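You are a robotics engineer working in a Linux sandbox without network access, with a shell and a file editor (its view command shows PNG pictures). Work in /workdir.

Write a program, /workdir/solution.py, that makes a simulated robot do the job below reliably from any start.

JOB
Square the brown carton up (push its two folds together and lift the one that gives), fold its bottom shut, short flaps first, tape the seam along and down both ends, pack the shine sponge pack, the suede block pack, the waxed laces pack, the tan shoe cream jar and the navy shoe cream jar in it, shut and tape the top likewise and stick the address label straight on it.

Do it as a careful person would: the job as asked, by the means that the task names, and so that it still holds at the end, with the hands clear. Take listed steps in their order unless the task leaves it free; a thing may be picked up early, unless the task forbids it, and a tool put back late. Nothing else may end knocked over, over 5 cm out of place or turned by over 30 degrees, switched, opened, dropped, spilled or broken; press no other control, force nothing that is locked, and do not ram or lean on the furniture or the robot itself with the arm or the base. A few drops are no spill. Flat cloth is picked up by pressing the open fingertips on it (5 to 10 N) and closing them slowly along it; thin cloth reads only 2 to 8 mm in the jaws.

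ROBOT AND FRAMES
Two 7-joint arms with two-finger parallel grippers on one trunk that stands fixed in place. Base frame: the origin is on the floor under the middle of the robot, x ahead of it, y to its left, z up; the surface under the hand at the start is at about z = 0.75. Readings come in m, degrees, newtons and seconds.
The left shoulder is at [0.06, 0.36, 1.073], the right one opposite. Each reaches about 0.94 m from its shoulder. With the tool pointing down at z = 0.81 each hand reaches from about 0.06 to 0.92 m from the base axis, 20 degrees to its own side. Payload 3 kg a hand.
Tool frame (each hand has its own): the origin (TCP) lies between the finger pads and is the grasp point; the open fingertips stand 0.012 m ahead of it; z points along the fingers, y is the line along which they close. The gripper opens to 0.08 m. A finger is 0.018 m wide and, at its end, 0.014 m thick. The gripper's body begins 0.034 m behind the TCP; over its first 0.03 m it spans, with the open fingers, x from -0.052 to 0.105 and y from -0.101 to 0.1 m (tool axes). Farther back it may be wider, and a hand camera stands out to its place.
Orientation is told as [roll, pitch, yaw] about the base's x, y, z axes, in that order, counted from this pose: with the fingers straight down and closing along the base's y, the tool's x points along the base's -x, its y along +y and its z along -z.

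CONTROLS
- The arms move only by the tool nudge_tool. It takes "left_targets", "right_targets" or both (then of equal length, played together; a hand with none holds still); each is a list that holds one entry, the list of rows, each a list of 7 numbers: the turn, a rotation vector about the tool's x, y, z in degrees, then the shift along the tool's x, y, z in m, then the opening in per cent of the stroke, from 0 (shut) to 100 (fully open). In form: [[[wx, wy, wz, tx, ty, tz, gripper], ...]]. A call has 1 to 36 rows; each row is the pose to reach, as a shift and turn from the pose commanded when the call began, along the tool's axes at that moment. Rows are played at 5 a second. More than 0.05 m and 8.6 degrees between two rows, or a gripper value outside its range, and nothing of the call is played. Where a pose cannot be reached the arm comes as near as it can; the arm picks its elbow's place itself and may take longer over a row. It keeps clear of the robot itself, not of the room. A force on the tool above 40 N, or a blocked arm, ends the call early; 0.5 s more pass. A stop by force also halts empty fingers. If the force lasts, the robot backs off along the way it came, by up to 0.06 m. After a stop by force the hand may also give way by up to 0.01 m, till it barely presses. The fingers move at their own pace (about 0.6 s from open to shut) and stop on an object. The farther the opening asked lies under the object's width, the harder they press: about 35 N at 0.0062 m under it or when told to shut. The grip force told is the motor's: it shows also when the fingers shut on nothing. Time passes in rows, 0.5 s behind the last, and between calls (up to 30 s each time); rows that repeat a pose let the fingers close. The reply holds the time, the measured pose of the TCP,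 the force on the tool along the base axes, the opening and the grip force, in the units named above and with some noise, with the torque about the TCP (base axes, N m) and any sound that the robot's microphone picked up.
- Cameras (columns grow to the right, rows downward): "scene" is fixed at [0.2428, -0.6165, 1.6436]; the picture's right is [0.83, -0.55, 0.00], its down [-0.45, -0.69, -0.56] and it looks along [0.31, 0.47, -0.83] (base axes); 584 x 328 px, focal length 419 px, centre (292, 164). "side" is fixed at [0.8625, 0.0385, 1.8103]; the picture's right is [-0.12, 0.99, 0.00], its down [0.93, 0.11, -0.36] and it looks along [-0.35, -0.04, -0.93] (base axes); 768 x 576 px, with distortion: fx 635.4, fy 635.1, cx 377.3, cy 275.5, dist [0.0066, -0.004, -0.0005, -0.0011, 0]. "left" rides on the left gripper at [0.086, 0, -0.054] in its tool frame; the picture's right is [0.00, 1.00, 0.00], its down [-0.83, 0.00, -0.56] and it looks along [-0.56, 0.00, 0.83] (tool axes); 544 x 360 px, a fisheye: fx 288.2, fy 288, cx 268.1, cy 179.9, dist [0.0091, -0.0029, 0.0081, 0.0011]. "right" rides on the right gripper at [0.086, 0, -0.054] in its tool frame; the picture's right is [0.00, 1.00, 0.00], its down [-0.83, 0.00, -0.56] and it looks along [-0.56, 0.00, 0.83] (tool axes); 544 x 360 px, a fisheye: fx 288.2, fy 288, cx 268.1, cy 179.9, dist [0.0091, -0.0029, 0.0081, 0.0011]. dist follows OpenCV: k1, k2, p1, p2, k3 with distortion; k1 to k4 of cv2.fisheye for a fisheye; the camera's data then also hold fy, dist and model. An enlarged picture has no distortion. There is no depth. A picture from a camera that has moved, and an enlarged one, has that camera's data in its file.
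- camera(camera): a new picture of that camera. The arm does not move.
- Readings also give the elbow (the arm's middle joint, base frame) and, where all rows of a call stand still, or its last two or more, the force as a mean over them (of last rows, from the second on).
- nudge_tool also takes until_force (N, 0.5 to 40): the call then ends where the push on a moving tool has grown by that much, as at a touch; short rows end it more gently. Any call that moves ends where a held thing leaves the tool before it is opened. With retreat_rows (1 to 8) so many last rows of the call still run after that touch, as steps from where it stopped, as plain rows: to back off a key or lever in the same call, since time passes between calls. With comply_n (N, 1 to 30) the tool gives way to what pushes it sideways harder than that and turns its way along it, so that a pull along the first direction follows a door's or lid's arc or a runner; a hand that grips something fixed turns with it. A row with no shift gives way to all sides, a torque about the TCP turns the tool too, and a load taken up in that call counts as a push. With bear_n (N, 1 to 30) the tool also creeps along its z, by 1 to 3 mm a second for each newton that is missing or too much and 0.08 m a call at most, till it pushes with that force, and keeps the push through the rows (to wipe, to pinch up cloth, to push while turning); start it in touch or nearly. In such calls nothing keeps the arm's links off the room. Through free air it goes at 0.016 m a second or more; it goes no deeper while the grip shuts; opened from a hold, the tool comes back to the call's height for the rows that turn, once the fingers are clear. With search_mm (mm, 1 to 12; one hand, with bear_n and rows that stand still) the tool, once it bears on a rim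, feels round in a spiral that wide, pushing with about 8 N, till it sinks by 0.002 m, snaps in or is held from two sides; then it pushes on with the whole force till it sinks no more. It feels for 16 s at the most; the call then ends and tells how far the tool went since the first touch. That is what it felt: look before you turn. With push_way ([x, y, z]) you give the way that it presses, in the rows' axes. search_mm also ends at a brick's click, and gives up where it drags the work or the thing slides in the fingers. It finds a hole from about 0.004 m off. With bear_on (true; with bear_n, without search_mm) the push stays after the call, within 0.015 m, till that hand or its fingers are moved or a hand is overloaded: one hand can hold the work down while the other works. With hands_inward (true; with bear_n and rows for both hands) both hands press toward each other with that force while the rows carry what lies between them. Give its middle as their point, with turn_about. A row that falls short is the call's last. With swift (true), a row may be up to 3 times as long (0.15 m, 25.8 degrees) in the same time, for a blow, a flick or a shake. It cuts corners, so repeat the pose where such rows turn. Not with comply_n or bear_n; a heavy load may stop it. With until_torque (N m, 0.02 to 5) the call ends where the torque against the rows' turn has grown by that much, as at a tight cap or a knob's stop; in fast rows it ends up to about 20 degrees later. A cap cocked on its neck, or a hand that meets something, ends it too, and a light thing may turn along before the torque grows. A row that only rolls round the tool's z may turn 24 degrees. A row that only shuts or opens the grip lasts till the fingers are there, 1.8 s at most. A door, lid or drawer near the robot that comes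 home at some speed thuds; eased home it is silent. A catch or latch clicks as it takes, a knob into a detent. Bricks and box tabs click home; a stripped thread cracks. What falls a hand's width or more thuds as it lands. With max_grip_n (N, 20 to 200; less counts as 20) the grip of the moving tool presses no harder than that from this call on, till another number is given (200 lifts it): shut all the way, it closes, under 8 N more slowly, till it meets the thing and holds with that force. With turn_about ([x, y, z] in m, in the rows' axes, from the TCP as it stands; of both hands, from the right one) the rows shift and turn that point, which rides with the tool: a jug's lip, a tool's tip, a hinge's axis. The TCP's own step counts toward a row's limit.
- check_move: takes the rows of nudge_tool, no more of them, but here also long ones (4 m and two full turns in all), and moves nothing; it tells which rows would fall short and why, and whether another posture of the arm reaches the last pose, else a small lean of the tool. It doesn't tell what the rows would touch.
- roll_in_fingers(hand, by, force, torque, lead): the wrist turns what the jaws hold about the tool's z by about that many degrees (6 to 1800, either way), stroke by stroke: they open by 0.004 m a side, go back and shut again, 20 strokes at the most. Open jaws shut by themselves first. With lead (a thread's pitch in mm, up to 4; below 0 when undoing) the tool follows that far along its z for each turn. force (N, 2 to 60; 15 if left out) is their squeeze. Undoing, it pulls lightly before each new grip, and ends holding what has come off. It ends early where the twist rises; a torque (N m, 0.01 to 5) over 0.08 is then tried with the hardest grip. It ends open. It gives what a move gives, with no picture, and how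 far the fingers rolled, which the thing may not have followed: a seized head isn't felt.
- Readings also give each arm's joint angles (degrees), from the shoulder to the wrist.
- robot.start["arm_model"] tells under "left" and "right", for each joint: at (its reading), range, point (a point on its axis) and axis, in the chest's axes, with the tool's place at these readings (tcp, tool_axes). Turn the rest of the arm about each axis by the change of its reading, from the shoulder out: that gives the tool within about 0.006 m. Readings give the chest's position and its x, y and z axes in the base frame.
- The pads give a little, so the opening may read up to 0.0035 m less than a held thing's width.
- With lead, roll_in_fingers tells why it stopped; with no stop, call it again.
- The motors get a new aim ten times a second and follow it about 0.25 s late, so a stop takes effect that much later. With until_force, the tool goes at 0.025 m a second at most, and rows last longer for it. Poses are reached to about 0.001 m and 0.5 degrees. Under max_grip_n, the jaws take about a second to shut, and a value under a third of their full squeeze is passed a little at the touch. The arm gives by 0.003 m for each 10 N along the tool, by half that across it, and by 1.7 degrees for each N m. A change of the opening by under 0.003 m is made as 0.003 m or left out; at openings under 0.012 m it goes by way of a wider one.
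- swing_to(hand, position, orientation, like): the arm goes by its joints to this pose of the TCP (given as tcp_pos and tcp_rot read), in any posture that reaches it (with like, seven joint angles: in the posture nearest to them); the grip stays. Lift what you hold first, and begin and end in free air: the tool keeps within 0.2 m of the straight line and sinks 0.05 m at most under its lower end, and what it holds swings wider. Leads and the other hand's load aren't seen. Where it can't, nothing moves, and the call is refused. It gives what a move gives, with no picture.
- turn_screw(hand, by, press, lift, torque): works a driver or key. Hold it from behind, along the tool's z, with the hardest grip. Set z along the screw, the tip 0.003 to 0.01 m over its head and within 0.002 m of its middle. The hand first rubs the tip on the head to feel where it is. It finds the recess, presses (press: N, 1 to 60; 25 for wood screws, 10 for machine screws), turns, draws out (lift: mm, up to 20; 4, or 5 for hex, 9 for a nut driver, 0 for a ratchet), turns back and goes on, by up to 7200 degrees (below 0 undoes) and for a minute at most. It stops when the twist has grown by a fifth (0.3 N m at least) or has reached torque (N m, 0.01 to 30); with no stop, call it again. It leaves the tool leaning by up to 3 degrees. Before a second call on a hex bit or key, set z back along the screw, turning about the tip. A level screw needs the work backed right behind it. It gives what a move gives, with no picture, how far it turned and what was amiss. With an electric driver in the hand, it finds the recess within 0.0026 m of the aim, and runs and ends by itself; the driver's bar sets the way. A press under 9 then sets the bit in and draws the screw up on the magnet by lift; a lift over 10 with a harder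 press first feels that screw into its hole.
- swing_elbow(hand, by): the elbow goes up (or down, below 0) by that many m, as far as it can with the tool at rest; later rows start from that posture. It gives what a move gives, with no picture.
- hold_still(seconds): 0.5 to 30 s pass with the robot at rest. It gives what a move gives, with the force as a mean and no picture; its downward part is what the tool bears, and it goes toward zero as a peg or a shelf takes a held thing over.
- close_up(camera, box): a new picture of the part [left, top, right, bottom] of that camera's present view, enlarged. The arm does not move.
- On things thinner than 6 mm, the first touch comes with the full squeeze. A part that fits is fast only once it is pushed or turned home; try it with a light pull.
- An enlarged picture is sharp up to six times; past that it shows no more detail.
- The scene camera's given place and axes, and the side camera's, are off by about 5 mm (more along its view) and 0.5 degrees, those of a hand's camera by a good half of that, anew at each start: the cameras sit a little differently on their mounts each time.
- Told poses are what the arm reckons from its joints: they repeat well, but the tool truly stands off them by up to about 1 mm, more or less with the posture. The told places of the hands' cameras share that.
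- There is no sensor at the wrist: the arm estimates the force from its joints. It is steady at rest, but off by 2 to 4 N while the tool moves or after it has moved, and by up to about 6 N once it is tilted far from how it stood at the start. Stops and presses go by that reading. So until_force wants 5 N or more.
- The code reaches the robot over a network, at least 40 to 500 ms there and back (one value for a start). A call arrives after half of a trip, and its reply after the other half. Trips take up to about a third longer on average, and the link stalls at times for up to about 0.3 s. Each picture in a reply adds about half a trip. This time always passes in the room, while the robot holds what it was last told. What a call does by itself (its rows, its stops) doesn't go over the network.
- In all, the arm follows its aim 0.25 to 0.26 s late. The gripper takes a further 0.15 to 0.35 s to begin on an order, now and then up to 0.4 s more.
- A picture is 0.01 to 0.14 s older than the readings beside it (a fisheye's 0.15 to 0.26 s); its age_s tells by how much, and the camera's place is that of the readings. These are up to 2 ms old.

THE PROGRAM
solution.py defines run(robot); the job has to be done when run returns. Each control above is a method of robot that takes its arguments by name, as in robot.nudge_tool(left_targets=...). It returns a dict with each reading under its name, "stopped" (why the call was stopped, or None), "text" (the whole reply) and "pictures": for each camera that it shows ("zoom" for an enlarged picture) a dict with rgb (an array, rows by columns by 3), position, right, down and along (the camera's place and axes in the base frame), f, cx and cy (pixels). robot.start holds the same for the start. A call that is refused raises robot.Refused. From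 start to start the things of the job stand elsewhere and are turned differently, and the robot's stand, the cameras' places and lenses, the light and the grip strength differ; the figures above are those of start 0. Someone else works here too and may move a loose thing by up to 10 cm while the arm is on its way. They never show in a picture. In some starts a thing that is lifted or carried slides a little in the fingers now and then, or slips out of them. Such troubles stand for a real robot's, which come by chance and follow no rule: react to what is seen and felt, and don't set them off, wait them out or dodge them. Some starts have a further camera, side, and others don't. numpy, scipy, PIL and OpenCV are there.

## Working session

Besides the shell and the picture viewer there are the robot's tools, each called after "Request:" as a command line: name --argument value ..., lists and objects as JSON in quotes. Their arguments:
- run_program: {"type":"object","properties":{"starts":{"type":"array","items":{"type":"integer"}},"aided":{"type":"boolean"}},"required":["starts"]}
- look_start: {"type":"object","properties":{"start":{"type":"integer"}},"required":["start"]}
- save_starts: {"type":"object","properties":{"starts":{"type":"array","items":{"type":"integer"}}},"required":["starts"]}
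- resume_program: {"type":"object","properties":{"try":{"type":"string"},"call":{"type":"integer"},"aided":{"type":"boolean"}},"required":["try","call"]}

Start 0 reads:
time: 0.0
left_tcp_pos: [0.4587, 0.2848, 1.065]
left_tcp_rot: [0.0, -0.1, -0.1]
left_ft_force: [0.0, 0.0, 0.0]
left_torque: [0.0, 0.0, 0.0]
left_grip_width: 0.08
left_grip_force: 0.0
left_joint angles: [4.5, -24.6, 5.8, 144.8, 2.8, 59.6, 8.4]
left_elbow: [0.003, 0.356, 1.395]
right_tcp_pos: [0.5587, -0.096, 1.08]
right_tcp_rot: [0.0, 0.1, 0.0]
right_ft_force: [0.0, 0.0, 0.0]
right_torque: [0.0, 0.0, 0.0]
right_grip_width: 0.08
right_grip_force: 0.1
right_joint angles: [23.8, 2.5, 4.2, 114.1, -0.1, 63.5, 28.0]
right_elbow: [0.1451, -0.3158, 1.385]
chest position: [0.0, 0.0001, 1.0729]
chest axes: [[1.0, -0.0002, 0.0], [0.0002, 1.0, 0.0], [0.0, 0.0, 1.0]]
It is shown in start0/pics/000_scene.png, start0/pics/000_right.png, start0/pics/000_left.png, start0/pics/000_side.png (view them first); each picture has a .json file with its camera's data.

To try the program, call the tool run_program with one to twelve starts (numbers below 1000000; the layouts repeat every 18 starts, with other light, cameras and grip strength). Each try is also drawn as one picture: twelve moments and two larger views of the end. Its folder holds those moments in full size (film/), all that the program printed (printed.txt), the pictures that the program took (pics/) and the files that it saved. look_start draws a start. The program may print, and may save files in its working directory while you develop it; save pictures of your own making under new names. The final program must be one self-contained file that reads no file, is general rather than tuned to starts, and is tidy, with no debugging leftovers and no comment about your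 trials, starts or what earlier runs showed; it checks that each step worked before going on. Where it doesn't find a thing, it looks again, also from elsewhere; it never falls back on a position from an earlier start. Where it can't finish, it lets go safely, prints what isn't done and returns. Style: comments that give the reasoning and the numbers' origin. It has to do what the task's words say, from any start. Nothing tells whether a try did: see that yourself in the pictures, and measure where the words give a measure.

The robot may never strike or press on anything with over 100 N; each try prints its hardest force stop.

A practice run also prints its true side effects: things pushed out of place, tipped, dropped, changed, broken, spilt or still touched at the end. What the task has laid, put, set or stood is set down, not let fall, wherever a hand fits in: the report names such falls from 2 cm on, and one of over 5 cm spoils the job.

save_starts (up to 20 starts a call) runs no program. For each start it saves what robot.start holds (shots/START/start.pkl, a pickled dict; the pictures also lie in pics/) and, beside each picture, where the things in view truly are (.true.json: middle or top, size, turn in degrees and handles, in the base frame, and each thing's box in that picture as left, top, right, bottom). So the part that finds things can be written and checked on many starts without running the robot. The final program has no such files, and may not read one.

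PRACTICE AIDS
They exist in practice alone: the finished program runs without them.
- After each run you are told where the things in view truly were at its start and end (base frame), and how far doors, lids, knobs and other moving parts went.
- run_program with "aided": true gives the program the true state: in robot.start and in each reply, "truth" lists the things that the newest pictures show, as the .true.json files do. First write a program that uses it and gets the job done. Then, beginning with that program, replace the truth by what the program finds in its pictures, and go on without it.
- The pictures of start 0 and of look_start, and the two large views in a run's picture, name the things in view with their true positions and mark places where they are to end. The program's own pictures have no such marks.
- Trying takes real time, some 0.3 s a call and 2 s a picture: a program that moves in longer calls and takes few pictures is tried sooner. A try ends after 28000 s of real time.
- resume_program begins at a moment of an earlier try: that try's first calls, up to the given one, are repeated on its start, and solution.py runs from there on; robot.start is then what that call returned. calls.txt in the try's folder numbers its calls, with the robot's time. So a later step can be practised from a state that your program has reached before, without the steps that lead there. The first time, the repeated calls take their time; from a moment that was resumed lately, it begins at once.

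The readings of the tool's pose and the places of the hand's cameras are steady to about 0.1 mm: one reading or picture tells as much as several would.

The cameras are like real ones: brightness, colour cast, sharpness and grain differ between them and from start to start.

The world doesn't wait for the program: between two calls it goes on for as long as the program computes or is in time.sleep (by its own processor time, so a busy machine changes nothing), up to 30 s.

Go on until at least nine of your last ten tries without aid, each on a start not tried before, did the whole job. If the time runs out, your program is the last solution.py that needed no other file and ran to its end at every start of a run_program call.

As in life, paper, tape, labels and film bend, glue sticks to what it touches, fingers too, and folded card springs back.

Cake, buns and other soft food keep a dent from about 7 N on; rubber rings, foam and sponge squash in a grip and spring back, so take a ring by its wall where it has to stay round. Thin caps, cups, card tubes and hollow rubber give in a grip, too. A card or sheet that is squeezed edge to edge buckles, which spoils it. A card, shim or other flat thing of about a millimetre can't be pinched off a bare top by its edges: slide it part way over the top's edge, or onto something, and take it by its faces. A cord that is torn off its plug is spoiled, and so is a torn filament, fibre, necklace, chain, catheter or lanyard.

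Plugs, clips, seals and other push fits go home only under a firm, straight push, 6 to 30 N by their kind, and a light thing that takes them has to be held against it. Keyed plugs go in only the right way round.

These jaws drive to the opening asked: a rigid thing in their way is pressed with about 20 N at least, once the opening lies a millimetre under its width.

```bash
cd /workdir; ls -laR . | head -60; nproc; free -g; python3 -V; python3 -c "import numpy, scipy, cv2, PIL; print(numpy.__version__, scipy.__version__, cv2.__version__, PIL.__version__)"
```

```text
.:
total 16
drwxr-xr-x  4 agent agent 4096 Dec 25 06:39 .
drwxr-xr-x 22 root  root  4096 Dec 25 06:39 ..
drwxr-xr-x  2 agent agent 4096 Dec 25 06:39 pics
drwxr-xr-x  3 agent agent 4096 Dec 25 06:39 start0

./pics:
total 8
drwxr-xr-x 2 agent agent 4096 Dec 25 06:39 .
drwxr-xr-x 4 agent agent 4096 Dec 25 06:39 ..

./start0:
total 12
drwxr-xr-x 3 agent agent 4096 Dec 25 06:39 .
drwxr-xr-x 4 agent agent 4096 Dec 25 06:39 ..
drwxr-xr-x 2 agent agent 4096 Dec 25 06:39 pics

./start0/pics:
total 1660
drwxr-xr-x 2 agent agent   4096 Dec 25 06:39 .
drwxr-xr-x 3 agent agent   4096 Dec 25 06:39 ..
-rw-r--r-- 1 agent agent    273 Jan  1  1970 000_left.json
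-rw-r--r-- 1 agent agent 292734 Jan  1  1970 000_left.png
-rw-r--r-- 1 agent agent    269 Jan  1  1970 000_right.json
-rw-r--r-- 1 agent agent 304570 Jan  1  1970 000_right.png
-rw-r--r-- 1 agent agent    199 Jan  1  1970 000_scene.json
-rw-r--r-- 1 agent agent 343217 Jan  1  1970 000_scene.png
-rw-r--r-- 1 agent agent    276 Jan  1  1970 000_side.json
-rw-r--r-- 1 agent agent 727070 Jan  1  1970 000_side.png
2
               total        used        free      shared  buff/cache   available
Mem:               3           0           3           0           0           3
Swap:              0           0           0
Python 3.13.15
2.3.5 1.16.1 4.12.0 12.3.0
```

View /workdir/start0/pics/000_scene.png

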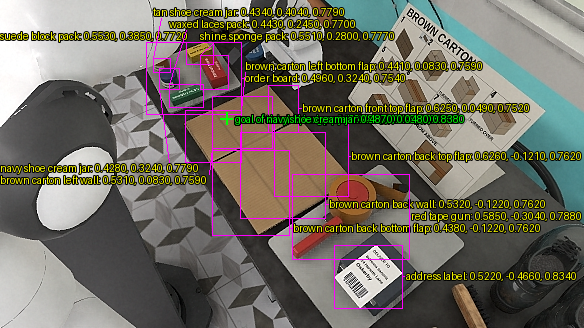

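View /workdir/start0/pics/000_side.png

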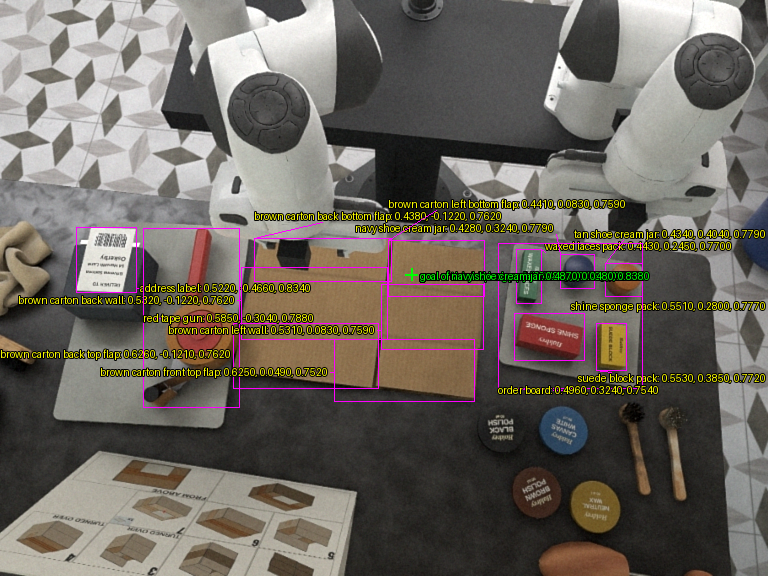

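View /workdir/start0/pics/000_left.png

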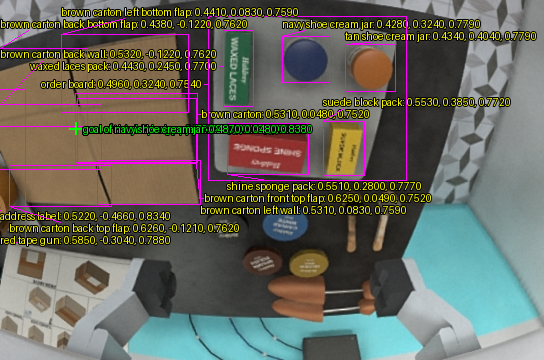

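View /workdir/start0/pics/000_right.png

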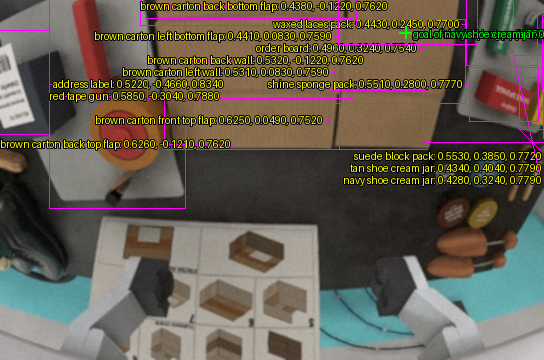

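Request:
save_starts --starts '[0,1,2,3,4,5,6,7,8,9,10,11,12,13,14,15,16,17]'

```text
shots/0: start.pkl, pics/000_scene.true.json, pics/000_right.true.json, pics/000_left.true.json, pics/000_side.true.json
shots/1: start.pkl, pics/000_scene.true.json, pics/000_right.true.json, pics/000_left.true.json, pics/000_side.true.json
shots/2: start.pkl, pics/000_scene.true.json, pics/000_right.true.json, pics/000_left.true.json, pics/000_side.true.json
shots/3: start.pkl, pics/000_scene.true.json, pics/000_right.true.json, pics/000_left.true.json, pics/000_side.true.json
shots/4: start.pkl, pics/000_scene.true.json, pics/000_right.true.json, pics/000_left.true.json, pics/000_side.true.json
shots/5: start.pkl, pics/000_scene.true.json, pics/000_right.true.json, pics/000_left.true.json, pics/000_side.true.json
shots/6: start.pkl, pics/000_scene.true.json, pics/000_right.true.json, pics/000_left.true.json, pics/000_side.true.json
shots/7: start.pkl, pics/000_scene.true.json, pics/000_right.true.json, pics/000_left.true.json, pics/000_side.true.json
shots/8: start.pkl, pics/000_scene.true.json, pics/000_right.true.json, pics/000_left.true.json, pics/000_side.true.json
shots/9: start.pkl, pics/000_scene.true.json, pics/000_right.true.json, pics/000_left.true.json, pics/000_side.true.json
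shots/10: start.pkl, pics/000_scene.true.json, pics/000_right.true.json, pics/000_left.true.json, pics/000_side.true.json
shots/11: start.pkl, pics/000_scene.true.json, pics/000_right.true.json, pics/000_left.true.json, pics/000_side.true.json
shots/12: start.pkl, pics/000_scene.true.json, pics/000_right.true.json, pics/000_left.true.json, pics/000_side.true.json
shots/13: start.pkl, pics/000_scene.true.json, pics/000_right.true.json, pics/000_left.true.json, pics/000_side.true.json
shots/14: start.pkl, pics/000_scene.true.json, pics/000_right.true.json, pics/000_left.true.json, pics/000_side.true.json
shots/15: start.pkl, pics/000_scene.true.json, pics/000_right.true.json, pics/000_left.true.json, pics/000_side.true.json
shots/16: start.pkl, pics/000_scene.true.json, pics/000_right.true.json, pics/000_left.true.json, pics/000_side.true.json
shots/17: start.pkl, pics/000_scene.true.json, pics/000_right.true.json, pics/000_left.true.json, pics/000_side.true.json
```

```bash
cd /workdir; cat start0/pics/*.json; ls -R shots | head -40
```

```text
{"position": [0.3722, 0.2848, 1.1187], "right": [0.0009, 1.0, -0.0005], "down": [0.8253, -0.0005, 0.5648], "along": [0.5648, -0.0009, -0.8253], "f": 288.2, "cx": 268.1, "cy": 179.9, "fy": 288.0, "dist": [0.0091, -0.0029, 0.0081, 0.0011], "model": "fisheye", "age_s": 0.226}{"position": [0.473, -0.0965, 1.1327], "right": [-0.0, 1.0, 0.0003], "down": [0.8268, -0.0001, 0.5624], "along": [0.5624, 0.0002, -0.8268], "f": 288.2, "cx": 268.1, "cy": 179.9, "fy": 288.0, "dist": [0.0091, -0.0029, 0.0081, 0.0011], "model": "fisheye", "age_s": 0.162}{"position": [0.2428, -0.6165, 1.6436], "right": [0.8347, -0.5507, 0.0], "down": [-0.4549, -0.6896, -0.5635], "along": [0.3103, 0.4704, -0.8261], "f": 418.8, "cx": 292.0, "cy": 164.0, "age_s": 0.091}{"position":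 [0.8625, 0.0385, 1.8103], "right": [-0.1217, 0.9926, 0.0], "down": [0.9271, 0.1136, -0.3573], "along": [-0.3546, -0.0435, -0.934], "f": 635.4, "cx": 377.3, "cy": 275.5, "fy": 635.1, "dist": [0.0066, -0.004, -0.0005, -0.0011, 0], "model": "radial", "age_s": 0.095}shots:
0
1
10
11
12
13
14
15
16
17
2
3
4
5
6
7
8
9

shots/0:
pics
start.pkl

shots/0/pics:
000_left.json
000_left.png
000_left.true.json
000_right.json
000_right.png
000_right.true.json
000_scene.json
000_scene.png
000_scene.true.json
000_side.json
000_side.png
000_side.true.json

shots/1:
pics
```

```bash
cd /workdir; python3 -c "
import json
d=json.load(open('shots/0/pics/000_side.true.json'))
print(type(d))
for k in d: print(k if not isinstance(d,dict) else (k,d[k]))
"; python3 -c "
import pickle
d=pickle.load(open('shots/0/start.pkl','rb'))
for k,v in d.items():
    if k=='pictures':
        for c,p in v.items(): print(c,{a:(b if a!='rgb' else b.shape) for a,b in p.items()})
    else: print(k,':',v)
"
```

```text
<class 'dict'>
('time_s', 0.0)
('things', [{'name': 'brown carton', 'centre': [0.531, 0.048, 0.752], 'size': [0.24, 0.101, 0.004], 'yaw': -90.0, 'tilt': 0, 'foot_top_z': [0.75, 0.753]}, {'name': 'shine sponge pack', 'centre': [0.551, 0.28, 0.777], 'size': [0.1, 0.048, 0.036], 'yaw': -97.0, 'tilt': 0, 'foot_top_z': [0.759, 0.795], 'box': [514, 313, 584, 360]}, {'name': 'brown carton inside', 'top': [0.487, 0.048, 0.838], 'size': [0.228, 0.158], 'yaw': -90.0}, {'name': 'suede block pack', 'centre': [0.553, 0.385, 0.772], 'size': [0.07, 0.04, 0.026], 'yaw': -1.0, 'tilt': 0, 'foot_top_z': [0.759, 0.785], 'box': [596, 323, 626, 370]}, {'name': 'waxed laces pack', 'centre': [0.443, 0.245, 0.77], 'size': [0.09, 0.03, 0.022], 'yaw': -4.0, 'tilt': 0, 'foot_top_z': [0.759, 0.781], 'box': [516, 249, 541, 303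]}, {'name': 'tan shoe cream jar', 'centre': [0.434, 0.404, 0.779], 'size': [0.049, 0.049, 0.04], 'yaw': -94.0, 'tilt': 0, 'foot_top_z': [0.759, 0.799], 'box': [605, 263, 642, 296]}, {'name': 'navy shoe cream jar', 'centre': [0.428, 0.324, 0.779], 'size': [0.049, 0.049, 0.04], 'yaw': -94.0, 'tilt': 0, 'foot_top_z': [0.759, 0.799], 'box': [560, 254, 594, 288]}, {'name': 'address label', 'centre': [0.522, -0.466, 0.834], 'size': [0.076, 0.114, 0.0], 'yaw': -86.0, 'tilt': 0, 'foot_top_z': [0.833, 0.835], 'box': [76, 227, 136, 292]}, {'name': 'order board', 'centre': [0.496, 0.324, 0.754], 'size': [0.23, 0.225, 0.009], 'yaw': -94.0, 'tilt': 0, 'foot_top_z': [0.75, 0.759], 'box': [498, 243, 642, 388]}, {'name': 'brown carton back wall', 'centre': [0.532, -0.122, 0.762], 'moves': 'turns', 'axis': [-1.0, 0.0, 0.0], 'pivot': [0.532, -0.242, 0.76], 'now': 178.0, 'shut_open': [90.0, 0.0], 'box': [241, 267, 387, 339]}, {'name': 'brown carton back top flap', 'centre': [0.626, -0.121, 0.762], 'handles': [[0.66, -0.121, 0.762]], 'moves': 'turns', 'axis': [0.0, 1.0, 0.0], 'pivot': [0.582, -0.121, 0.762], 'now': 0.0, 'shut_open': [90.0, 0.0], 'box': [233, 323, 378, 388]}, {'name': 'brown carton back bottom flap', 'centre': [0.438, -0.122, 0.762], 'handles': [[0.403, -0.161, 0.762]], 'moves': 'turns', 'axis': [0.0, -1.0, 0.0], 'pivot': [0.481, -0.122, 0.762], 'now': 0.0, 'shut_open': [90.0, 0.0], 'box': [254, 238, 391, 281]}, {'name': 'red tape gun', 'centre': [0.585, -0.304, 0.788], 'size': [0.307, 0.125, 0.058], 'yaw': 4.0, 'tilt': 0, 'foot_top_z': [0.759, 0.817], 'handles': [[0.493, -0.328, 0.788]], 'box': [143, 228, 239, 407]}, {'name': 'brown carton front top flap', 'centre': [0.625, 0.049, 0.752], 'handles': [[0.66, 0.049, 0.752]], 'moves': 'turns', 'axis': [0.0, -1.0, 0.0], 'pivot':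 [0.582, 0.048, 0.752], 'now': 0.0, 'shut_open': [90.0, 0.0], 'box': [334, 339, 474, 401]}, {'name': 'brown carton left bottom flap', 'centre': [0.441, 0.083, 0.759], 'handles': [[0.407, 0.056, 0.76]], 'moves': 'turns', 'axis': [0.0, -1.0, 0.03], 'pivot': [0.485, 0.083, 0.759], 'now': 0.0, 'shut_open': [90.0, 0.0], 'box': [388, 240, 484, 296]}, {'name': 'brown carton left wall', 'centre': [0.531, 0.083, 0.759], 'moves': 'turns', 'axis': [-1.0, 0.0, 0.0], 'pivot': [0.532, -0.002, 0.76], 'now': 2.0, 'shut_open': [90.0, 0.0], 'box': [381, 284, 483, 349]}])
stopped : None
text : time: 0.0
left_tcp_pos: [0.4587, 0.2848, 1.065]
left_tcp_rot: [0.0, -0.1, -0.1]
left_ft_force: [0.0, 0.0, 0.0]
left_torque: [0.0, 0.0, 0.0]
left_grip_width: 0.08
left_grip_force: 0.0
left_joint angles: [4.5, -24.6, 5.8, 144.8, 2.8, 59.6, 8.4]
left_elbow: [0.003, 0.356, 1.395]
right_tcp_pos: [0.5587, -0.096, 1.08]
right_tcp_rot: [0.0, 0.1, 0.0]
right_ft_force: [0.0, 0.0, 0.0]
right_torque: [0.0, 0.0, 0.0]
right_grip_width: 0.08
right_grip_force: 0.1
right_joint angles: [23.8, 2.5, 4.2, 114.1, -0.1, 63.5, 28.0]
right_elbow: [0.1451, -0.3158, 1.385]
chest position: [0.0, 0.0001, 1.0729]
chest axes: [[1.0, -0.0002, 0.0], [0.0002, 1.0, 0.0], [0.0, 0.0, 1.0]]
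time : 0.0
left_tcp_pos : [0.4587, 0.2848, 1.065]
left_tcp_rot : [0.0, -0.1, -0.1]
left_ft_force : [0.0, 0.0, 0.0]
left_torque : [0.0, 0.0, 0.0]
left_grip_width : 0.08
left_grip_force : 0.0
left_joint angles : [4.5, -24.6, 5.8, 144.8, 2.8, 59.6, 8.4]
left_elbow : [0.003, 0.356, 1.395]
right_tcp_pos : [0.5587, -0.096, 1.08]
right_tcp_rot : [0.0, 0.1, 0.0]
right_ft_force : [0.0, 0.0, 0.0]
right_torque : [0.0, 0.0, 0.0]
right_grip_width : 0.08
right_grip_force : 0.1
right_joint angles : [23.8, 2.5, 4.2, 114.1, -0.1, 63.5, 28.0]
right_elbow : [0.1451, -0.3158, 1.385]
chest position : [0.0, 0.0001, 1.0729]
chest axes : [[1.0, -0.0002, 0.0], [0.0002, 1.0, 0.0], [0.0, 0.0, 1.0]]
scene {'position': array([ 0.2428, -0.6165,  1.6436]), 'right': array([ 0.8347, -0.5507,  0.    ]), 'down': array([-0.4549, -0.6896, -0.5635]), 'along': array([ 0.3103,  0.4704, -0.8261]), 'f': 418.8, 'cx': 292.0, 'cy': 164.0, 'age_s': 0.091, 'rgb': (328, 584, 3)}
right {'position': array([ 0.473 , -0.0965,  1.1327]), 'right': array([-0.e+00,  1.e+00,  3.e-04]), 'down': array([ 8.268e-01, -1.000e-04,  5.624e-01]), 'along': array([ 5.624e-01,  2.000e-04, -8.268e-01]), 'f': 288.2, 'cx': 268.1, 'cy': 179.9, 'fy': 288.0, 'dist': array([ 0.0091, -0.0029,  0.0081,  0.0011]), 'model': 'fisheye', 'age_s': 0.162, 'rgb': (360, 544, 3)}
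left {'position': array([0.3722, 0.2848, 1.1187]), 'right': array([ 9.e-04,  1.e+00, -5.e-04]), 'down': array([ 8.253e-01, -5.000e-04,  5.648e-01]), 'along': array([ 0.5648, -0.0009, -0.8253]), 'f': 288.2, 'cx': 268.1, 'cy': 179.9, 'fy': 288.0, 'dist': array([ 0.0091, -0.0029,  0.0081,  0.0011]), 'model': 'fisheye', 'age_s': 0.226, 'rgb': (360, 544, 3)}
side {'position': array([0.8625, 0.0385, 1.8103]), 'right': array([-0.1217,  0.9926,  0.    ]), 'down': array([ 0.9271,  0.1136, -0.3573]), 'along': array([-0.3546, -0.0435, -0.934 ]), 'f': 635.4, 'cx': 377.3, 'cy': 275.5, 'fy': 635.1, 'dist': array([ 0.0066, -0.004 , -0.0005, -0.0011,  0.    ]), 'model': 'radial', 'age_s': 0.095, 'rgb': (576, 768, 3)}
arm_model : {'left': {'at': [4.54, -24.55, 5.78, 144.79, 2.78, 59.6, 8.36], 'range': [[-164.0, 164.0], [-99.0, 99.0], [-164.0, 164.0], [6.0, 174.0], [-164.0, 164.0], [-33.0, 179.0], [-209.0, 119.0]], 'point': [[0.06, 0.36, 0.0], [0.06, 0.36, 0.0], [-0.0709, 0.3704, 0.2874], [0.0029, 0.3562, 0.3215], [0.3714, 0.2977, 0.1988], [0.3714, 0.2977, 0.1988], [0.4586, 0.2848, 0.092]], 'axis': [[0.0, 0.0, -1.0], [0.0792, 0.9969, 0.0], [0.4142, -0.0329, -0.9096], [0.1702, 0.9845, 0.0419], [-0.854, 0.1262, 0.5048], [0.1461, 0.9893, 0.0], [-0.0015, 0.0002, 1.0]], 'slides': [False, False, False, False, False, False, False], 'tcp': [0.4587, 0.2848, -0.008], 'tool_axes': [[-1.0, 0.0008, -0.0015], [0.0008, 1.0, -0.0002], [0.0015, -0.0002, -1.0]]}, 'right': {'at': [23.76, 2.48, 4.19, 114.1, -0.12, 63.47, 28.0], 'range': [[-164.0, 164.0], [-99.0, 99.0], [-164.0, 164.0], [6.0, 174.0], [-164.0, 164.0], [-33.0, 179.0], [-209.0, 119.0]], 'point': [[0.06, -0.36, 0.0], [0.06, -0.36, 0.0], [0.0725, -0.3545, 0.3157], [0.1453, -0.3159, 0.3122], [0.4811, -0.1373, 0.2142], [0.4811, -0.1373, 0.2142], [0.5587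, -0.096, 0.1071]], 'axis': [[0.0, 0.0, 1.0], [-0.4029, 0.9152, 0.0], [0.0395, 0.0174, 0.9991], [-0.4686, 0.8834, 0.0032], [0.7894, 0.4204, -0.4473], [-0.4695, 0.8829, 0.0013], [-0.0013, 0.0008, -1.0]], 'slides': [False, False, False, False, False, False, False], 'tcp': [0.5586, -0.0959, 0.0071], 'tool_axes': [[-1.0, 0.0, 0.0013], [0.0, 1.0, 0.0008], [-0.0013, 0.0008, -1.0]]}}
```

View /workdir/shots/0/pics/000_side.png

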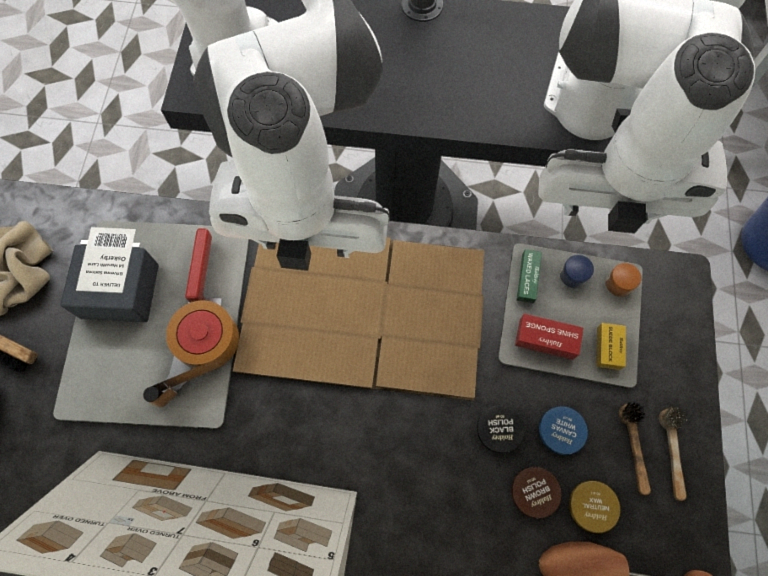

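```bash
cd /workdir; mkdir -p tmp; python3 -c "
from PIL import Image
import glob
for cam,sc in (('side',0.5),('scene',0.66)):
    ims=[Image.open(f'shots/{i}/pics/000_{cam}.png') for i in range(18)]
    W=int(768*0.5) if cam=='side' else 400
    H=288 if cam=='side' else 230
    S=Image.new('RGB',(W*5,H*4))
    for i,im in enumerate(ims):
        S.paste(im.resize((W,H)),((i%5)*W,(i//5)*H))
    S.save(f'tmp/all_{cam}.png')
    print([im.size for im in ims])
"
python3 - <<'E'
import json,pickle
for i in range(18):
    T={}
    for c in ('scene','side','left','right'):
        for t in json.load(open(f'/workdir/shots/{i}/pics/000_{c}.true.json'))['things']:
            T[t['name']]=t
    s=pickle.load(open(f'/workdir/shots/{i}/start.pkl','rb'))
    print('---',i, s['left_tcp_pos'], s['right_tcp_pos'], s['chest position'], s['pictures']['scene']['position'], s['pictures']['side']['position'])
    for n,t in T.items():
        if 'flap' in n or 'wall' in n: continue
        print('  ',n,t.get('centre',t.get('top')),t['size'],t['yaw'],t.get('handles',''))
E
```

```text
[(768, 576), (768, 576), (768, 576), (768, 576), (768, 576), (768, 576), (768, 576), (768, 576), (768, 576), (768, 576), (768, 576), (768, 576), (768, 576), (768, 576), (768, 576), (768, 576), (768, 576), (768, 576)]
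[(584, 328), (584, 328), (584, 328), (584, 328), (584, 328), (584, 328), (584, 328), (584, 328), (584, 328), (584, 328), (584, 328), (584, 328), (584, 328), (584, 328), (584, 328), (584, 328), (584, 328), (584, 328)]
--- 0 [0.4587, 0.2848, 1.065] [0.5587, -0.096, 1.08] [0.0, 0.0001, 1.0729] [ 0.2428 -0.6165  1.6436] [0.8625 0.0385 1.8103]
   brown carton [0.531, 0.048, 0.752] [0.24, 0.101, 0.004] -90.0 
   shine sponge pack [0.551, 0.28, 0.777] [0.1, 0.048, 0.036] -97.0 
   brown carton inside [0.487, 0.048, 0.838] [0.228, 0.158] -90.0 
   suede block pack [0.553, 0.385, 0.772] [0.07, 0.04, 0.026] -1.0 
   waxed laces pack [0.443, 0.245, 0.77] [0.09, 0.03, 0.022] -4.0 
   tan shoe cream jar [0.434, 0.404, 0.779] [0.049, 0.049, 0.04] -94.0 
   navy shoe cream jar [0.428, 0.324, 0.779] [0.049, 0.049, 0.04] -94.0 
   address label [0.522, -0.466, 0.834] [0.076, 0.114, 0.0] -86.0 
   order board [0.496, 0.324, 0.754] [0.23, 0.225, 0.009] -94.0 
   red tape gun [0.585, -0.304, 0.788] [0.307, 0.125, 0.058] 4.0 [[0.493, -0.328, 0.788]]
--- 1 [0.5146, 0.3009, 1.0484] [0.6135, -0.2678, 1.011] [0.0001, -0.0, 1.0729] [ 0.2658 -1.0951  1.7786] [ 0.283  -0.1029  1.8495]
   brown carton [0.641, -0.054, 0.752] [0.24, 0.101, 0.004] -88.0 
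   shine sponge pack [0.649, 0.208, 0.777] [0.1, 0.048, 0.036] -94.0 
   brown carton inside [0.597, -0.055, 0.838] [0.228, 0.158] -88.0 
   suede block pack [0.645, 0.313, 0.772] [0.07, 0.04, 0.026] 2.0 
   waxed laces pack [0.543, 0.167, 0.77] [0.09, 0.03, 0.022] -1.0 
   tan shoe cream jar [0.525, 0.325, 0.779] [0.049, 0.049, 0.04] -91.0 
   navy shoe cream jar [0.524, 0.245, 0.779] [0.049, 0.049, 0.04] -91.0 
   address label [0.597, -0.584, 0.834] [0.076, 0.114, 0.0] -90.0 
   red tape gun [0.672, -0.427, 0.788] [0.307, 0.125, 0.058] 0.0 [[0.578, -0.444, 0.788]]
   order board [0.592, 0.249, 0.754] [0.23, 0.225, 0.009] -91.0 
--- 2 [0.5274, 0.3504, 1.0283] [0.6848, -0.1077, 1.0828] [-0.0, 0.0001, 1.0729] [ 0.4475 -0.5918  1.6234] [ 0.4598 -0.0343  1.8507]
   brown carton [0.626, 0.102, 0.752] [0.24, 0.101, 0.004] -90.0 
   shine sponge pack [0.706, 0.332, 0.777] [0.1, 0.048, 0.036] -92.0 
   brown carton inside [0.582, 0.102, 0.838] [0.228, 0.158] -90.0 
   suede block pack [0.699, 0.437, 0.772] [0.07, 0.04, 0.026] 4.0 
   waxed laces pack [0.601, 0.287, 0.77] [0.09, 0.03, 0.022] 1.0 
   tan shoe cream jar [0.579, 0.445, 0.779] [0.049, 0.049, 0.04] -89.0 
   navy shoe cream jar [0.58, 0.365, 0.779] [0.049, 0.049, 0.04] -89.0 
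   address label [0.66, -0.406, 0.834] [0.076, 0.114, 0.0] -91.0 
   order board [0.648, 0.371, 0.754] [0.23, 0.225, 0.009] -89.0 
   red tape gun [0.737, -0.25, 0.788] [0.307, 0.125, 0.058] -1.0 [[0.644, -0.266, 0.788]]
--- 3 [0.4473, 0.3511, 1.091] [0.681, -0.1109, 1.0483] [0.0002, -0.0002, 1.0729] [ 0.3379 -0.6932  1.5692] [0.4202 0.2298 1.8165]
   brown carton [0.628, 0.055, 0.752] [0.24, 0.101, 0.004] -90.0 
   shine sponge pack [0.662, 0.28, 0.777] [0.1, 0.048, 0.036] -93.0 
   brown carton inside [0.583, 0.055, 0.838] [0.228, 0.158] -90.0 
   suede block pack [0.657, 0.385, 0.772] [0.07, 0.04, 0.026] 3.0 
   waxed laces pack [0.557, 0.237, 0.77] [0.09, 0.03, 0.022] 0.0 
   tan shoe cream jar [0.537, 0.395, 0.779] [0.049, 0.049, 0.04] -90.0 
   navy shoe cream jar [0.537, 0.315, 0.779] [0.049, 0.049, 0.04] -90.0 
   address label [0.59, -0.477, 0.834] [0.076, 0.114, 0.0] -90.0 
   red tape gun [0.663, -0.32, 0.788] [0.307, 0.125, 0.058] 0.0 [[0.57, -0.337, 0.788]]
--- 4 [0.5063, 0.4238, 1.047] [0.4066, -0.0565, 1.0701] [-0.0, 0.0, 1.0729] [ 0.0367 -0.6792  1.4648] [0.2481 0.0265 1.8588]
   brown carton [0.486, 0.07, 0.752] [0.24, 0.101, 0.004] -67.0 
   shine sponge pack [0.565, 0.33, 0.777] [0.1, 0.048, 0.036] -93.0 
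   brown carton inside [0.445, 0.052, 0.838] [0.228, 0.158] -67.0 
   suede block pack [0.56, 0.435, 0.772] [0.07, 0.04, 0.026] 3.0 
   waxed laces pack [0.46, 0.287, 0.77] [0.09, 0.03, 0.022] 0.0 
   tan shoe cream jar [0.44, 0.445, 0.779] [0.049, 0.049, 0.04] -90.0 
   navy shoe cream jar [0.44, 0.365, 0.779] [0.049, 0.049, 0.04] -90.0 
   address label [0.505, -0.476, 0.834] [0.076, 0.114, 0.0] -84.0 
   order board [0.508, 0.37, 0.754] [0.23, 0.225, 0.009] -90.0 
   black polish dauber [0.712, 0.43, 0.764] [0.143, 0.036, 0.029] 10.0 
   white-bristled dauber [0.713, 0.49, 0.764] [0.143, 0.036, 0.029] 5.0 
--- 5 [0.4466, 0.4539, 1.0822] [0.6264, -0.0202, 1.0863] [0.0001, -0.0, 1.073] [ 0.3304 -0.6174  1.608 ] [0.8409 0.1543 1.8059]
   brown carton [0.538, 0.111, 0.752] [0.24, 0.101, 0.004] -91.0 
   shine sponge pack [0.554, 0.326, 0.777] [0.1, 0.048, 0.036] -96.0 
   brown carton inside [0.494, 0.112, 0.838] [0.228, 0.158] -91.0 
   suede block pack [0.555, 0.431, 0.772] [0.07, 0.04, 0.026] 0.0 
   waxed laces pack [0.447, 0.289, 0.77] [0.09, 0.03, 0.022] -3.0 
   tan shoe cream jar [0.436, 0.448, 0.779] [0.049, 0.049, 0.04] -93.0 
   navy shoe cream jar [0.431, 0.368, 0.779] [0.049, 0.049, 0.04] -93.0 
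   address label [0.506, -0.399, 0.834] [0.076, 0.114, 0.0] -88.0 
   order board [0.499, 0.369, 0.754] [0.23, 0.225, 0.009] -93.0 
   red tape gun [0.576, -0.24, 0.788] [0.307, 0.125, 0.058] 2.0 [[0.483, -0.26, 0.788]]
--- 6 [0.5045, 0.3778, 1.0617] [0.6171, -0.164, 1.0391] [-0.0002, -0.0001, 1.073] [ 0.1924 -0.6344  1.5651] [ 0.3733 -0.0721  1.8715]
   brown carton [0.564, 0.044, 0.752] [0.24, 0.101, 0.004] -90.0 
   shine sponge pack [0.662, 0.314, 0.777] [0.1, 0.048, 0.036] -91.0 
   brown carton inside [0.519, 0.044, 0.838] [0.228, 0.158] -90.0 
   suede block pack [0.652, 0.419, 0.772] [0.07, 0.04, 0.026] 5.0 
   waxed laces pack [0.559, 0.267, 0.77] [0.09, 0.03, 0.022] 2.0 
   tan shoe cream jar [0.532, 0.424, 0.779] [0.049, 0.049, 0.04] -88.0 
   navy shoe cream jar [0.535, 0.344, 0.779] [0.049, 0.049, 0.04] -88.0 
   address label [0.61, -0.461, 0.834] [0.076, 0.114, 0.0] -91.0 
   red tape gun [0.686, -0.305, 0.788] [0.307, 0.125, 0.058] -1.0 [[0.592, -0.321, 0.788]]
   order board [0.602, 0.352, 0.754] [0.23, 0.225, 0.009] -88.0 
--- 7 [0.4863, 0.2511, 1.0147] [0.491, -0.1562, 0.9959] [-0.0, -0.0002, 1.073] [ 1.1658 -0.1277  1.7094] [ 0.4933 -0.1706  1.8784]
   brown carton [0.68, 0.003, 0.752] [0.24, 0.101, 0.004] -91.0 
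   shine sponge pack [0.652, 0.234, 0.777] [0.1, 0.048, 0.036] -89.0 
   brown carton inside [0.636, 0.003, 0.838] [0.228, 0.158] -91.0 
   suede block pack [0.64, 0.339, 0.772] [0.07, 0.04, 0.026] 7.0 
   waxed laces pack [0.549, 0.185, 0.77] [0.09, 0.03, 0.022] 4.0 
   tan shoe cream jar [0.52, 0.341, 0.779] [0.049, 0.049, 0.04] -86.0 
   navy shoe cream jar [0.525, 0.262, 0.779] [0.049, 0.049, 0.04] -86.0 
   address label [0.657, -0.531, 0.834] [0.076, 0.114, 0.0] -88.0 
   order board [0.592, 0.271, 0.754] [0.23, 0.225, 0.009] -86.0 
   red tape gun [0.726, -0.372, 0.788] [0.307, 0.125, 0.058] 2.0 [[0.633, -0.392, 0.788]]
--- 8 [0.5094, 0.3641, 1.0854] [0.5354, -0.0916, 0.9946] [-0.0001, -0.0, 1.0729] [-0.1093 -0.8929  1.661 ] [0.3208 0.1557 1.8077]
   brown carton [0.684, 0.01, 0.752] [0.24, 0.101, 0.004] -94.0 
   shine sponge pack [0.65, 0.243, 0.777] [0.1, 0.048, 0.036] -100.0 
   brown carton inside [0.639, 0.013, 0.838] [0.228, 0.158] -94.0 
   suede block pack [0.658, 0.348, 0.772] [0.07, 0.04, 0.026] -4.0 
   waxed laces pack [0.541, 0.213, 0.77] [0.09, 0.03, 0.022] -7.0 
   tan shoe cream jar [0.54, 0.373, 0.779] [0.049, 0.049, 0.04] -97.0 
   navy shoe cream jar [0.53, 0.293, 0.779] [0.049, 0.049, 0.04] -97.0 
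   address label [0.579, -0.512, 0.834] [0.076, 0.114, 0.0] -91.0 
   order board [0.598, 0.29, 0.754] [0.23, 0.225, 0.009] -97.0 
--- 9 [0.4608, 0.3648, 1.0305] [0.563, -0.1606, 1.0158] [-0.0001, -0.0, 1.0729] [ 0.1172 -1.03    1.6139] [ 0.3982 -0.0266  1.8573]
   brown carton [0.632, 0.055, 0.752] [0.24, 0.101, 0.004] -88.0 
   shine sponge pack [0.66, 0.271, 0.777] [0.1, 0.048, 0.036] -96.0 
   brown carton inside [0.587, 0.053, 0.838] [0.228, 0.158] -88.0 
   suede block pack [0.661, 0.376, 0.772] [0.07, 0.04, 0.026] 0.0 
   waxed laces pack [0.552, 0.234, 0.77] [0.09, 0.03, 0.022] -3.0 
   tan shoe cream jar [0.542, 0.393, 0.779] [0.049, 0.049, 0.04] -93.0 
   navy shoe cream jar [0.537, 0.314, 0.779] [0.049, 0.049, 0.04] -93.0 
   address label [0.611, -0.455, 0.834] [0.076, 0.114, 0.0] -92.0 
   red tape gun [0.689, -0.3, 0.788] [0.307, 0.125, 0.058] -2.0 [[0.595, -0.314, 0.788]]
   order board [0.605, 0.315, 0.754] [0.23, 0.225, 0.009] -93.0 
--- 10 [0.4346, 0.3706, 1.0635] [0.6397, -0.1248, 1.0451] [0.0001, 0.0001, 1.0728] [ 0.1806 -0.7625  1.4241] [ 0.0932 -0.1524  2.1366]
   brown carton [0.578, 0.055, 0.752] [0.24, 0.101, 0.004] -90.0 
   shine sponge pack [0.612, 0.28, 0.777] [0.1, 0.048, 0.036] -93.0 
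   brown carton inside [0.533, 0.055, 0.838] [0.228, 0.158] -90.0 
   suede block pack [0.607, 0.385, 0.772] [0.07, 0.04, 0.026] 3.0 
   waxed laces pack [0.507, 0.237, 0.77] [0.09, 0.03, 0.022] 0.0 
   tan shoe cream jar [0.487, 0.395, 0.779] [0.049, 0.049, 0.04] -90.0 
   navy shoe cream jar [0.487, 0.315, 0.779] [0.049, 0.049, 0.04] -90.0 
   address label [0.54, -0.477, 0.834] [0.076, 0.114, 0.0] -90.0 
   red tape gun [0.613, -0.32, 0.788] [0.307, 0.125, 0.058] 0.0 [[0.52, -0.337, 0.788]]
   order board [0.555, 0.32, 0.754] [0.23, 0.225, 0.009] -90.0 
--- 11 [0.5601, 0.4159, 1.0213] [0.5714, -0.1223, 1.0058] [-0.0001, 0.0, 1.0728] [ 0.065  -0.5792  1.3914] [ 0.4206 -0.0723  1.848 ]
   brown carton [0.683, 0.116, 0.752] [0.24, 0.101, 0.004] -84.0 
   shine sponge pack [0.698, 0.342, 0.777] [0.1, 0.048, 0.036] -92.0 
   brown carton inside [0.639, 0.111, 0.838] [0.228, 0.158] -84.0 
   suede block pack [0.69, 0.447, 0.772] [0.07, 0.04, 0.026] 4.0 
   waxed laces pack [0.594, 0.296, 0.77] [0.09, 0.03, 0.022] 1.0 
   tan shoe cream jar [0.57, 0.454, 0.779] [0.049, 0.049, 0.04] -89.0 
   navy shoe cream jar [0.572, 0.374, 0.779] [0.049, 0.049, 0.04] -89.0 
   address label [0.671, -0.406, 0.834] [0.076, 0.114, 0.0] -91.0 
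   order board [0.639, 0.381, 0.754] [0.23, 0.225, 0.009] -89.0 
   red tape gun [0.748, -0.251, 0.788] [0.307, 0.125, 0.058] -1.0 [[0.654, -0.266, 0.788]]
--- 12 [0.5516, 0.2401, 1.0891] [0.5885, -0.1814, 1.0294] [-0.0, 0.0, 1.073] [0.5343 0.5062 1.6644] [ 0.5063 -0.1289  1.8664]
   shine sponge pack [0.763, 0.236, 0.777] [0.1, 0.048, 0.036] -93.0 
   brown carton inside [0.717, -0.002, 0.838] [0.228, 0.158] -88.0 
   suede block pack [0.758, 0.341, 0.772] [0.07, 0.04, 0.026] 3.0 
   waxed laces pack [0.657, 0.194, 0.77] [0.09, 0.03, 0.022] 0.0 
   tan shoe cream jar [0.638, 0.352, 0.779] [0.049, 0.049, 0.04] -90.0 
   navy shoe cream jar [0.638, 0.272, 0.779] [0.049, 0.049, 0.04] -90.0 
   address label [0.681, -0.508, 0.834] [0.076, 0.114, 0.0] -92.0 
   red tape gun [0.759, -0.352, 0.788] [0.307, 0.125, 0.058] -2.0 [[0.665, -0.367, 0.788]]
   order board [0.705, 0.277, 0.754] [0.23, 0.225, 0.009] -90.0 
   tape gun board [0.758, -0.438, 0.754] [0.28, 0.36, 0.009] -92.0 
--- 13 [0.5125, 0.3618, 1.0781] [0.5394, -0.1378, 1.0627] [0.0, -0.0001, 1.0731] [ 0.0549 -1.0254  1.6338] [0.4462 0.0808 1.846 ]
   brown carton [0.659, 0.02, 0.752] [0.24, 0.101, 0.004] -97.0 
   shine sponge pack [0.661, 0.24, 0.777] [0.1, 0.048, 0.036] -94.0 
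   brown carton inside [0.615, 0.025, 0.838] [0.228, 0.158] -97.0 
   suede block pack [0.658, 0.346, 0.772] [0.07, 0.04, 0.026] 2.0 
   waxed laces pack [0.555, 0.199, 0.77] [0.09, 0.03, 0.022] -1.0 
   tan shoe cream jar [0.538, 0.358, 0.779] [0.049, 0.049, 0.04] -91.0 
   navy shoe cream jar [0.537, 0.278, 0.779] [0.049, 0.049, 0.04] -91.0 
   address label [0.637, -0.517, 0.834] [0.076, 0.114, 0.0] -85.0 
   order board [0.604, 0.281, 0.754] [0.23, 0.225, 0.009] -91.0 
--- 14 [0.5569, 0.3852, 1.0809] [0.6592, -0.1709, 1.0634] [0.0001, 0.0002, 1.0731] [0.5561 0.4635 1.7026] [0.2422 0.1739 2.1261]
   brown carton [0.738, 0.008, 0.752] [0.24, 0.101, 0.004] -96.0 
   shine sponge pack [0.755, 0.224, 0.777] [0.1, 0.048, 0.036] -94.0 
   brown carton inside [0.694, 0.013, 0.838] [0.228, 0.158] -96.0 
   suede block pack [0.751, 0.329, 0.772] [0.07, 0.04, 0.026] 2.0 
   waxed laces pack [0.65, 0.183, 0.77] [0.09, 0.03, 0.022] -1.0 
   tan shoe cream jar [0.632, 0.341, 0.779] [0.049, 0.049, 0.04] -91.0 
   navy shoe cream jar [0.631, 0.261, 0.779] [0.049, 0.049, 0.04] -91.0 
   address label [0.683, -0.507, 0.834] [0.076, 0.114, 0.0] -91.0 
   red tape gun [0.758, -0.35, 0.788] [0.307, 0.125, 0.058] -1.0 [[0.664, -0.366, 0.788]]
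   order board [0.698, 0.265, 0.754] [0.23, 0.225, 0.009] -91.0 
--- 15 [0.4308, 0.3077, 1.0823] [0.6184, -0.2064, 1.1022] [0.0001, -0.0, 1.073] [ 0.4325 -0.7252  1.6107] [0.4265 0.2195 1.8157]
   brown carton [0.668, 0.012, 0.752] [0.24, 0.101, 0.004] -102.0 
   shine sponge pack [0.664, 0.245, 0.777] [0.1, 0.048, 0.036] -93.0 
   brown carton inside [0.625, 0.022, 0.838] [0.228, 0.158] -102.0 
   suede block pack [0.658, 0.35, 0.772] [0.07, 0.04, 0.026] 3.0 
   waxed laces pack [0.559, 0.201, 0.77] [0.09, 0.03, 0.022] 0.0 
   tan shoe cream jar [0.538, 0.359, 0.779] [0.049, 0.049, 0.04] -90.0 
   navy shoe cream jar [0.539, 0.279, 0.779] [0.049, 0.049, 0.04] -90.0 
   address label [0.585, -0.507, 0.834] [0.076, 0.114, 0.0] -92.0 
   red tape gun [0.663, -0.352, 0.788] [0.307, 0.125, 0.058] -2.0 [[0.569, -0.367, 0.788]]
   order board [0.606, 0.284, 0.754] [0.23, 0.225, 0.009] -90.0 
   tape gun board [0.662, -0.438, 0.754] [0.28, 0.36, 0.009] -92.0 
--- 16 [0.5373, 0.229, 1.0839] [0.4638, -0.2239, 1.0782] [0.0001, -0.0, 1.073] [ 0.5029 -0.6838  1.6784] [0.4649 0.1043 1.8091]
   brown carton [0.678, -0.051, 0.752] [0.24, 0.101, 0.004] -93.0 
   shine sponge pack [0.762, 0.186, 0.777] [0.1, 0.048, 0.036] -89.0 
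   brown carton inside [0.633, -0.048, 0.838] [0.228, 0.158] -93.0 
   suede block pack [0.749, 0.29, 0.772] [0.07, 0.04, 0.026] 7.0 
   waxed laces pack [0.66, 0.135, 0.77] [0.09, 0.03, 0.022] 4.0 
   tan shoe cream jar [0.629, 0.291, 0.779] [0.049, 0.049, 0.04] -86.0 
   navy shoe cream jar [0.635, 0.211, 0.779] [0.049, 0.049, 0.04] -86.0 
   address label [0.725, -0.565, 0.834] [0.076, 0.114, 0.0] -92.0 
   order board [0.702, 0.221, 0.754] [0.23, 0.225, 0.009] -86.0 
--- 17 [0.478, 0.2388, 1.0902] [0.5665, -0.0992, 1.0114] [0.0001, 0.0, 1.0728] [ 0.2014 -0.8142  1.4263] [0.6804 0.2113 1.8196]
   shine sponge pack [0.605, 0.24, 0.777] [0.1, 0.048, 0.036] -93.0 
   brown carton inside [0.557, 0.011, 0.838] [0.228, 0.158] -97.0 
   suede block pack [0.6, 0.345, 0.772] [0.07, 0.04, 0.026] 3.0 
   waxed laces pack [0.5, 0.197, 0.77] [0.09, 0.03, 0.022] 0.0 
   tan shoe cream jar [0.48, 0.355, 0.779] [0.049, 0.049, 0.04] -90.0 
   navy shoe cream jar [0.48, 0.275, 0.779] [0.049, 0.049, 0.04] -90.0 
   address label [0.601, -0.52, 0.834] [0.076, 0.114, 0.0] -89.0 
```

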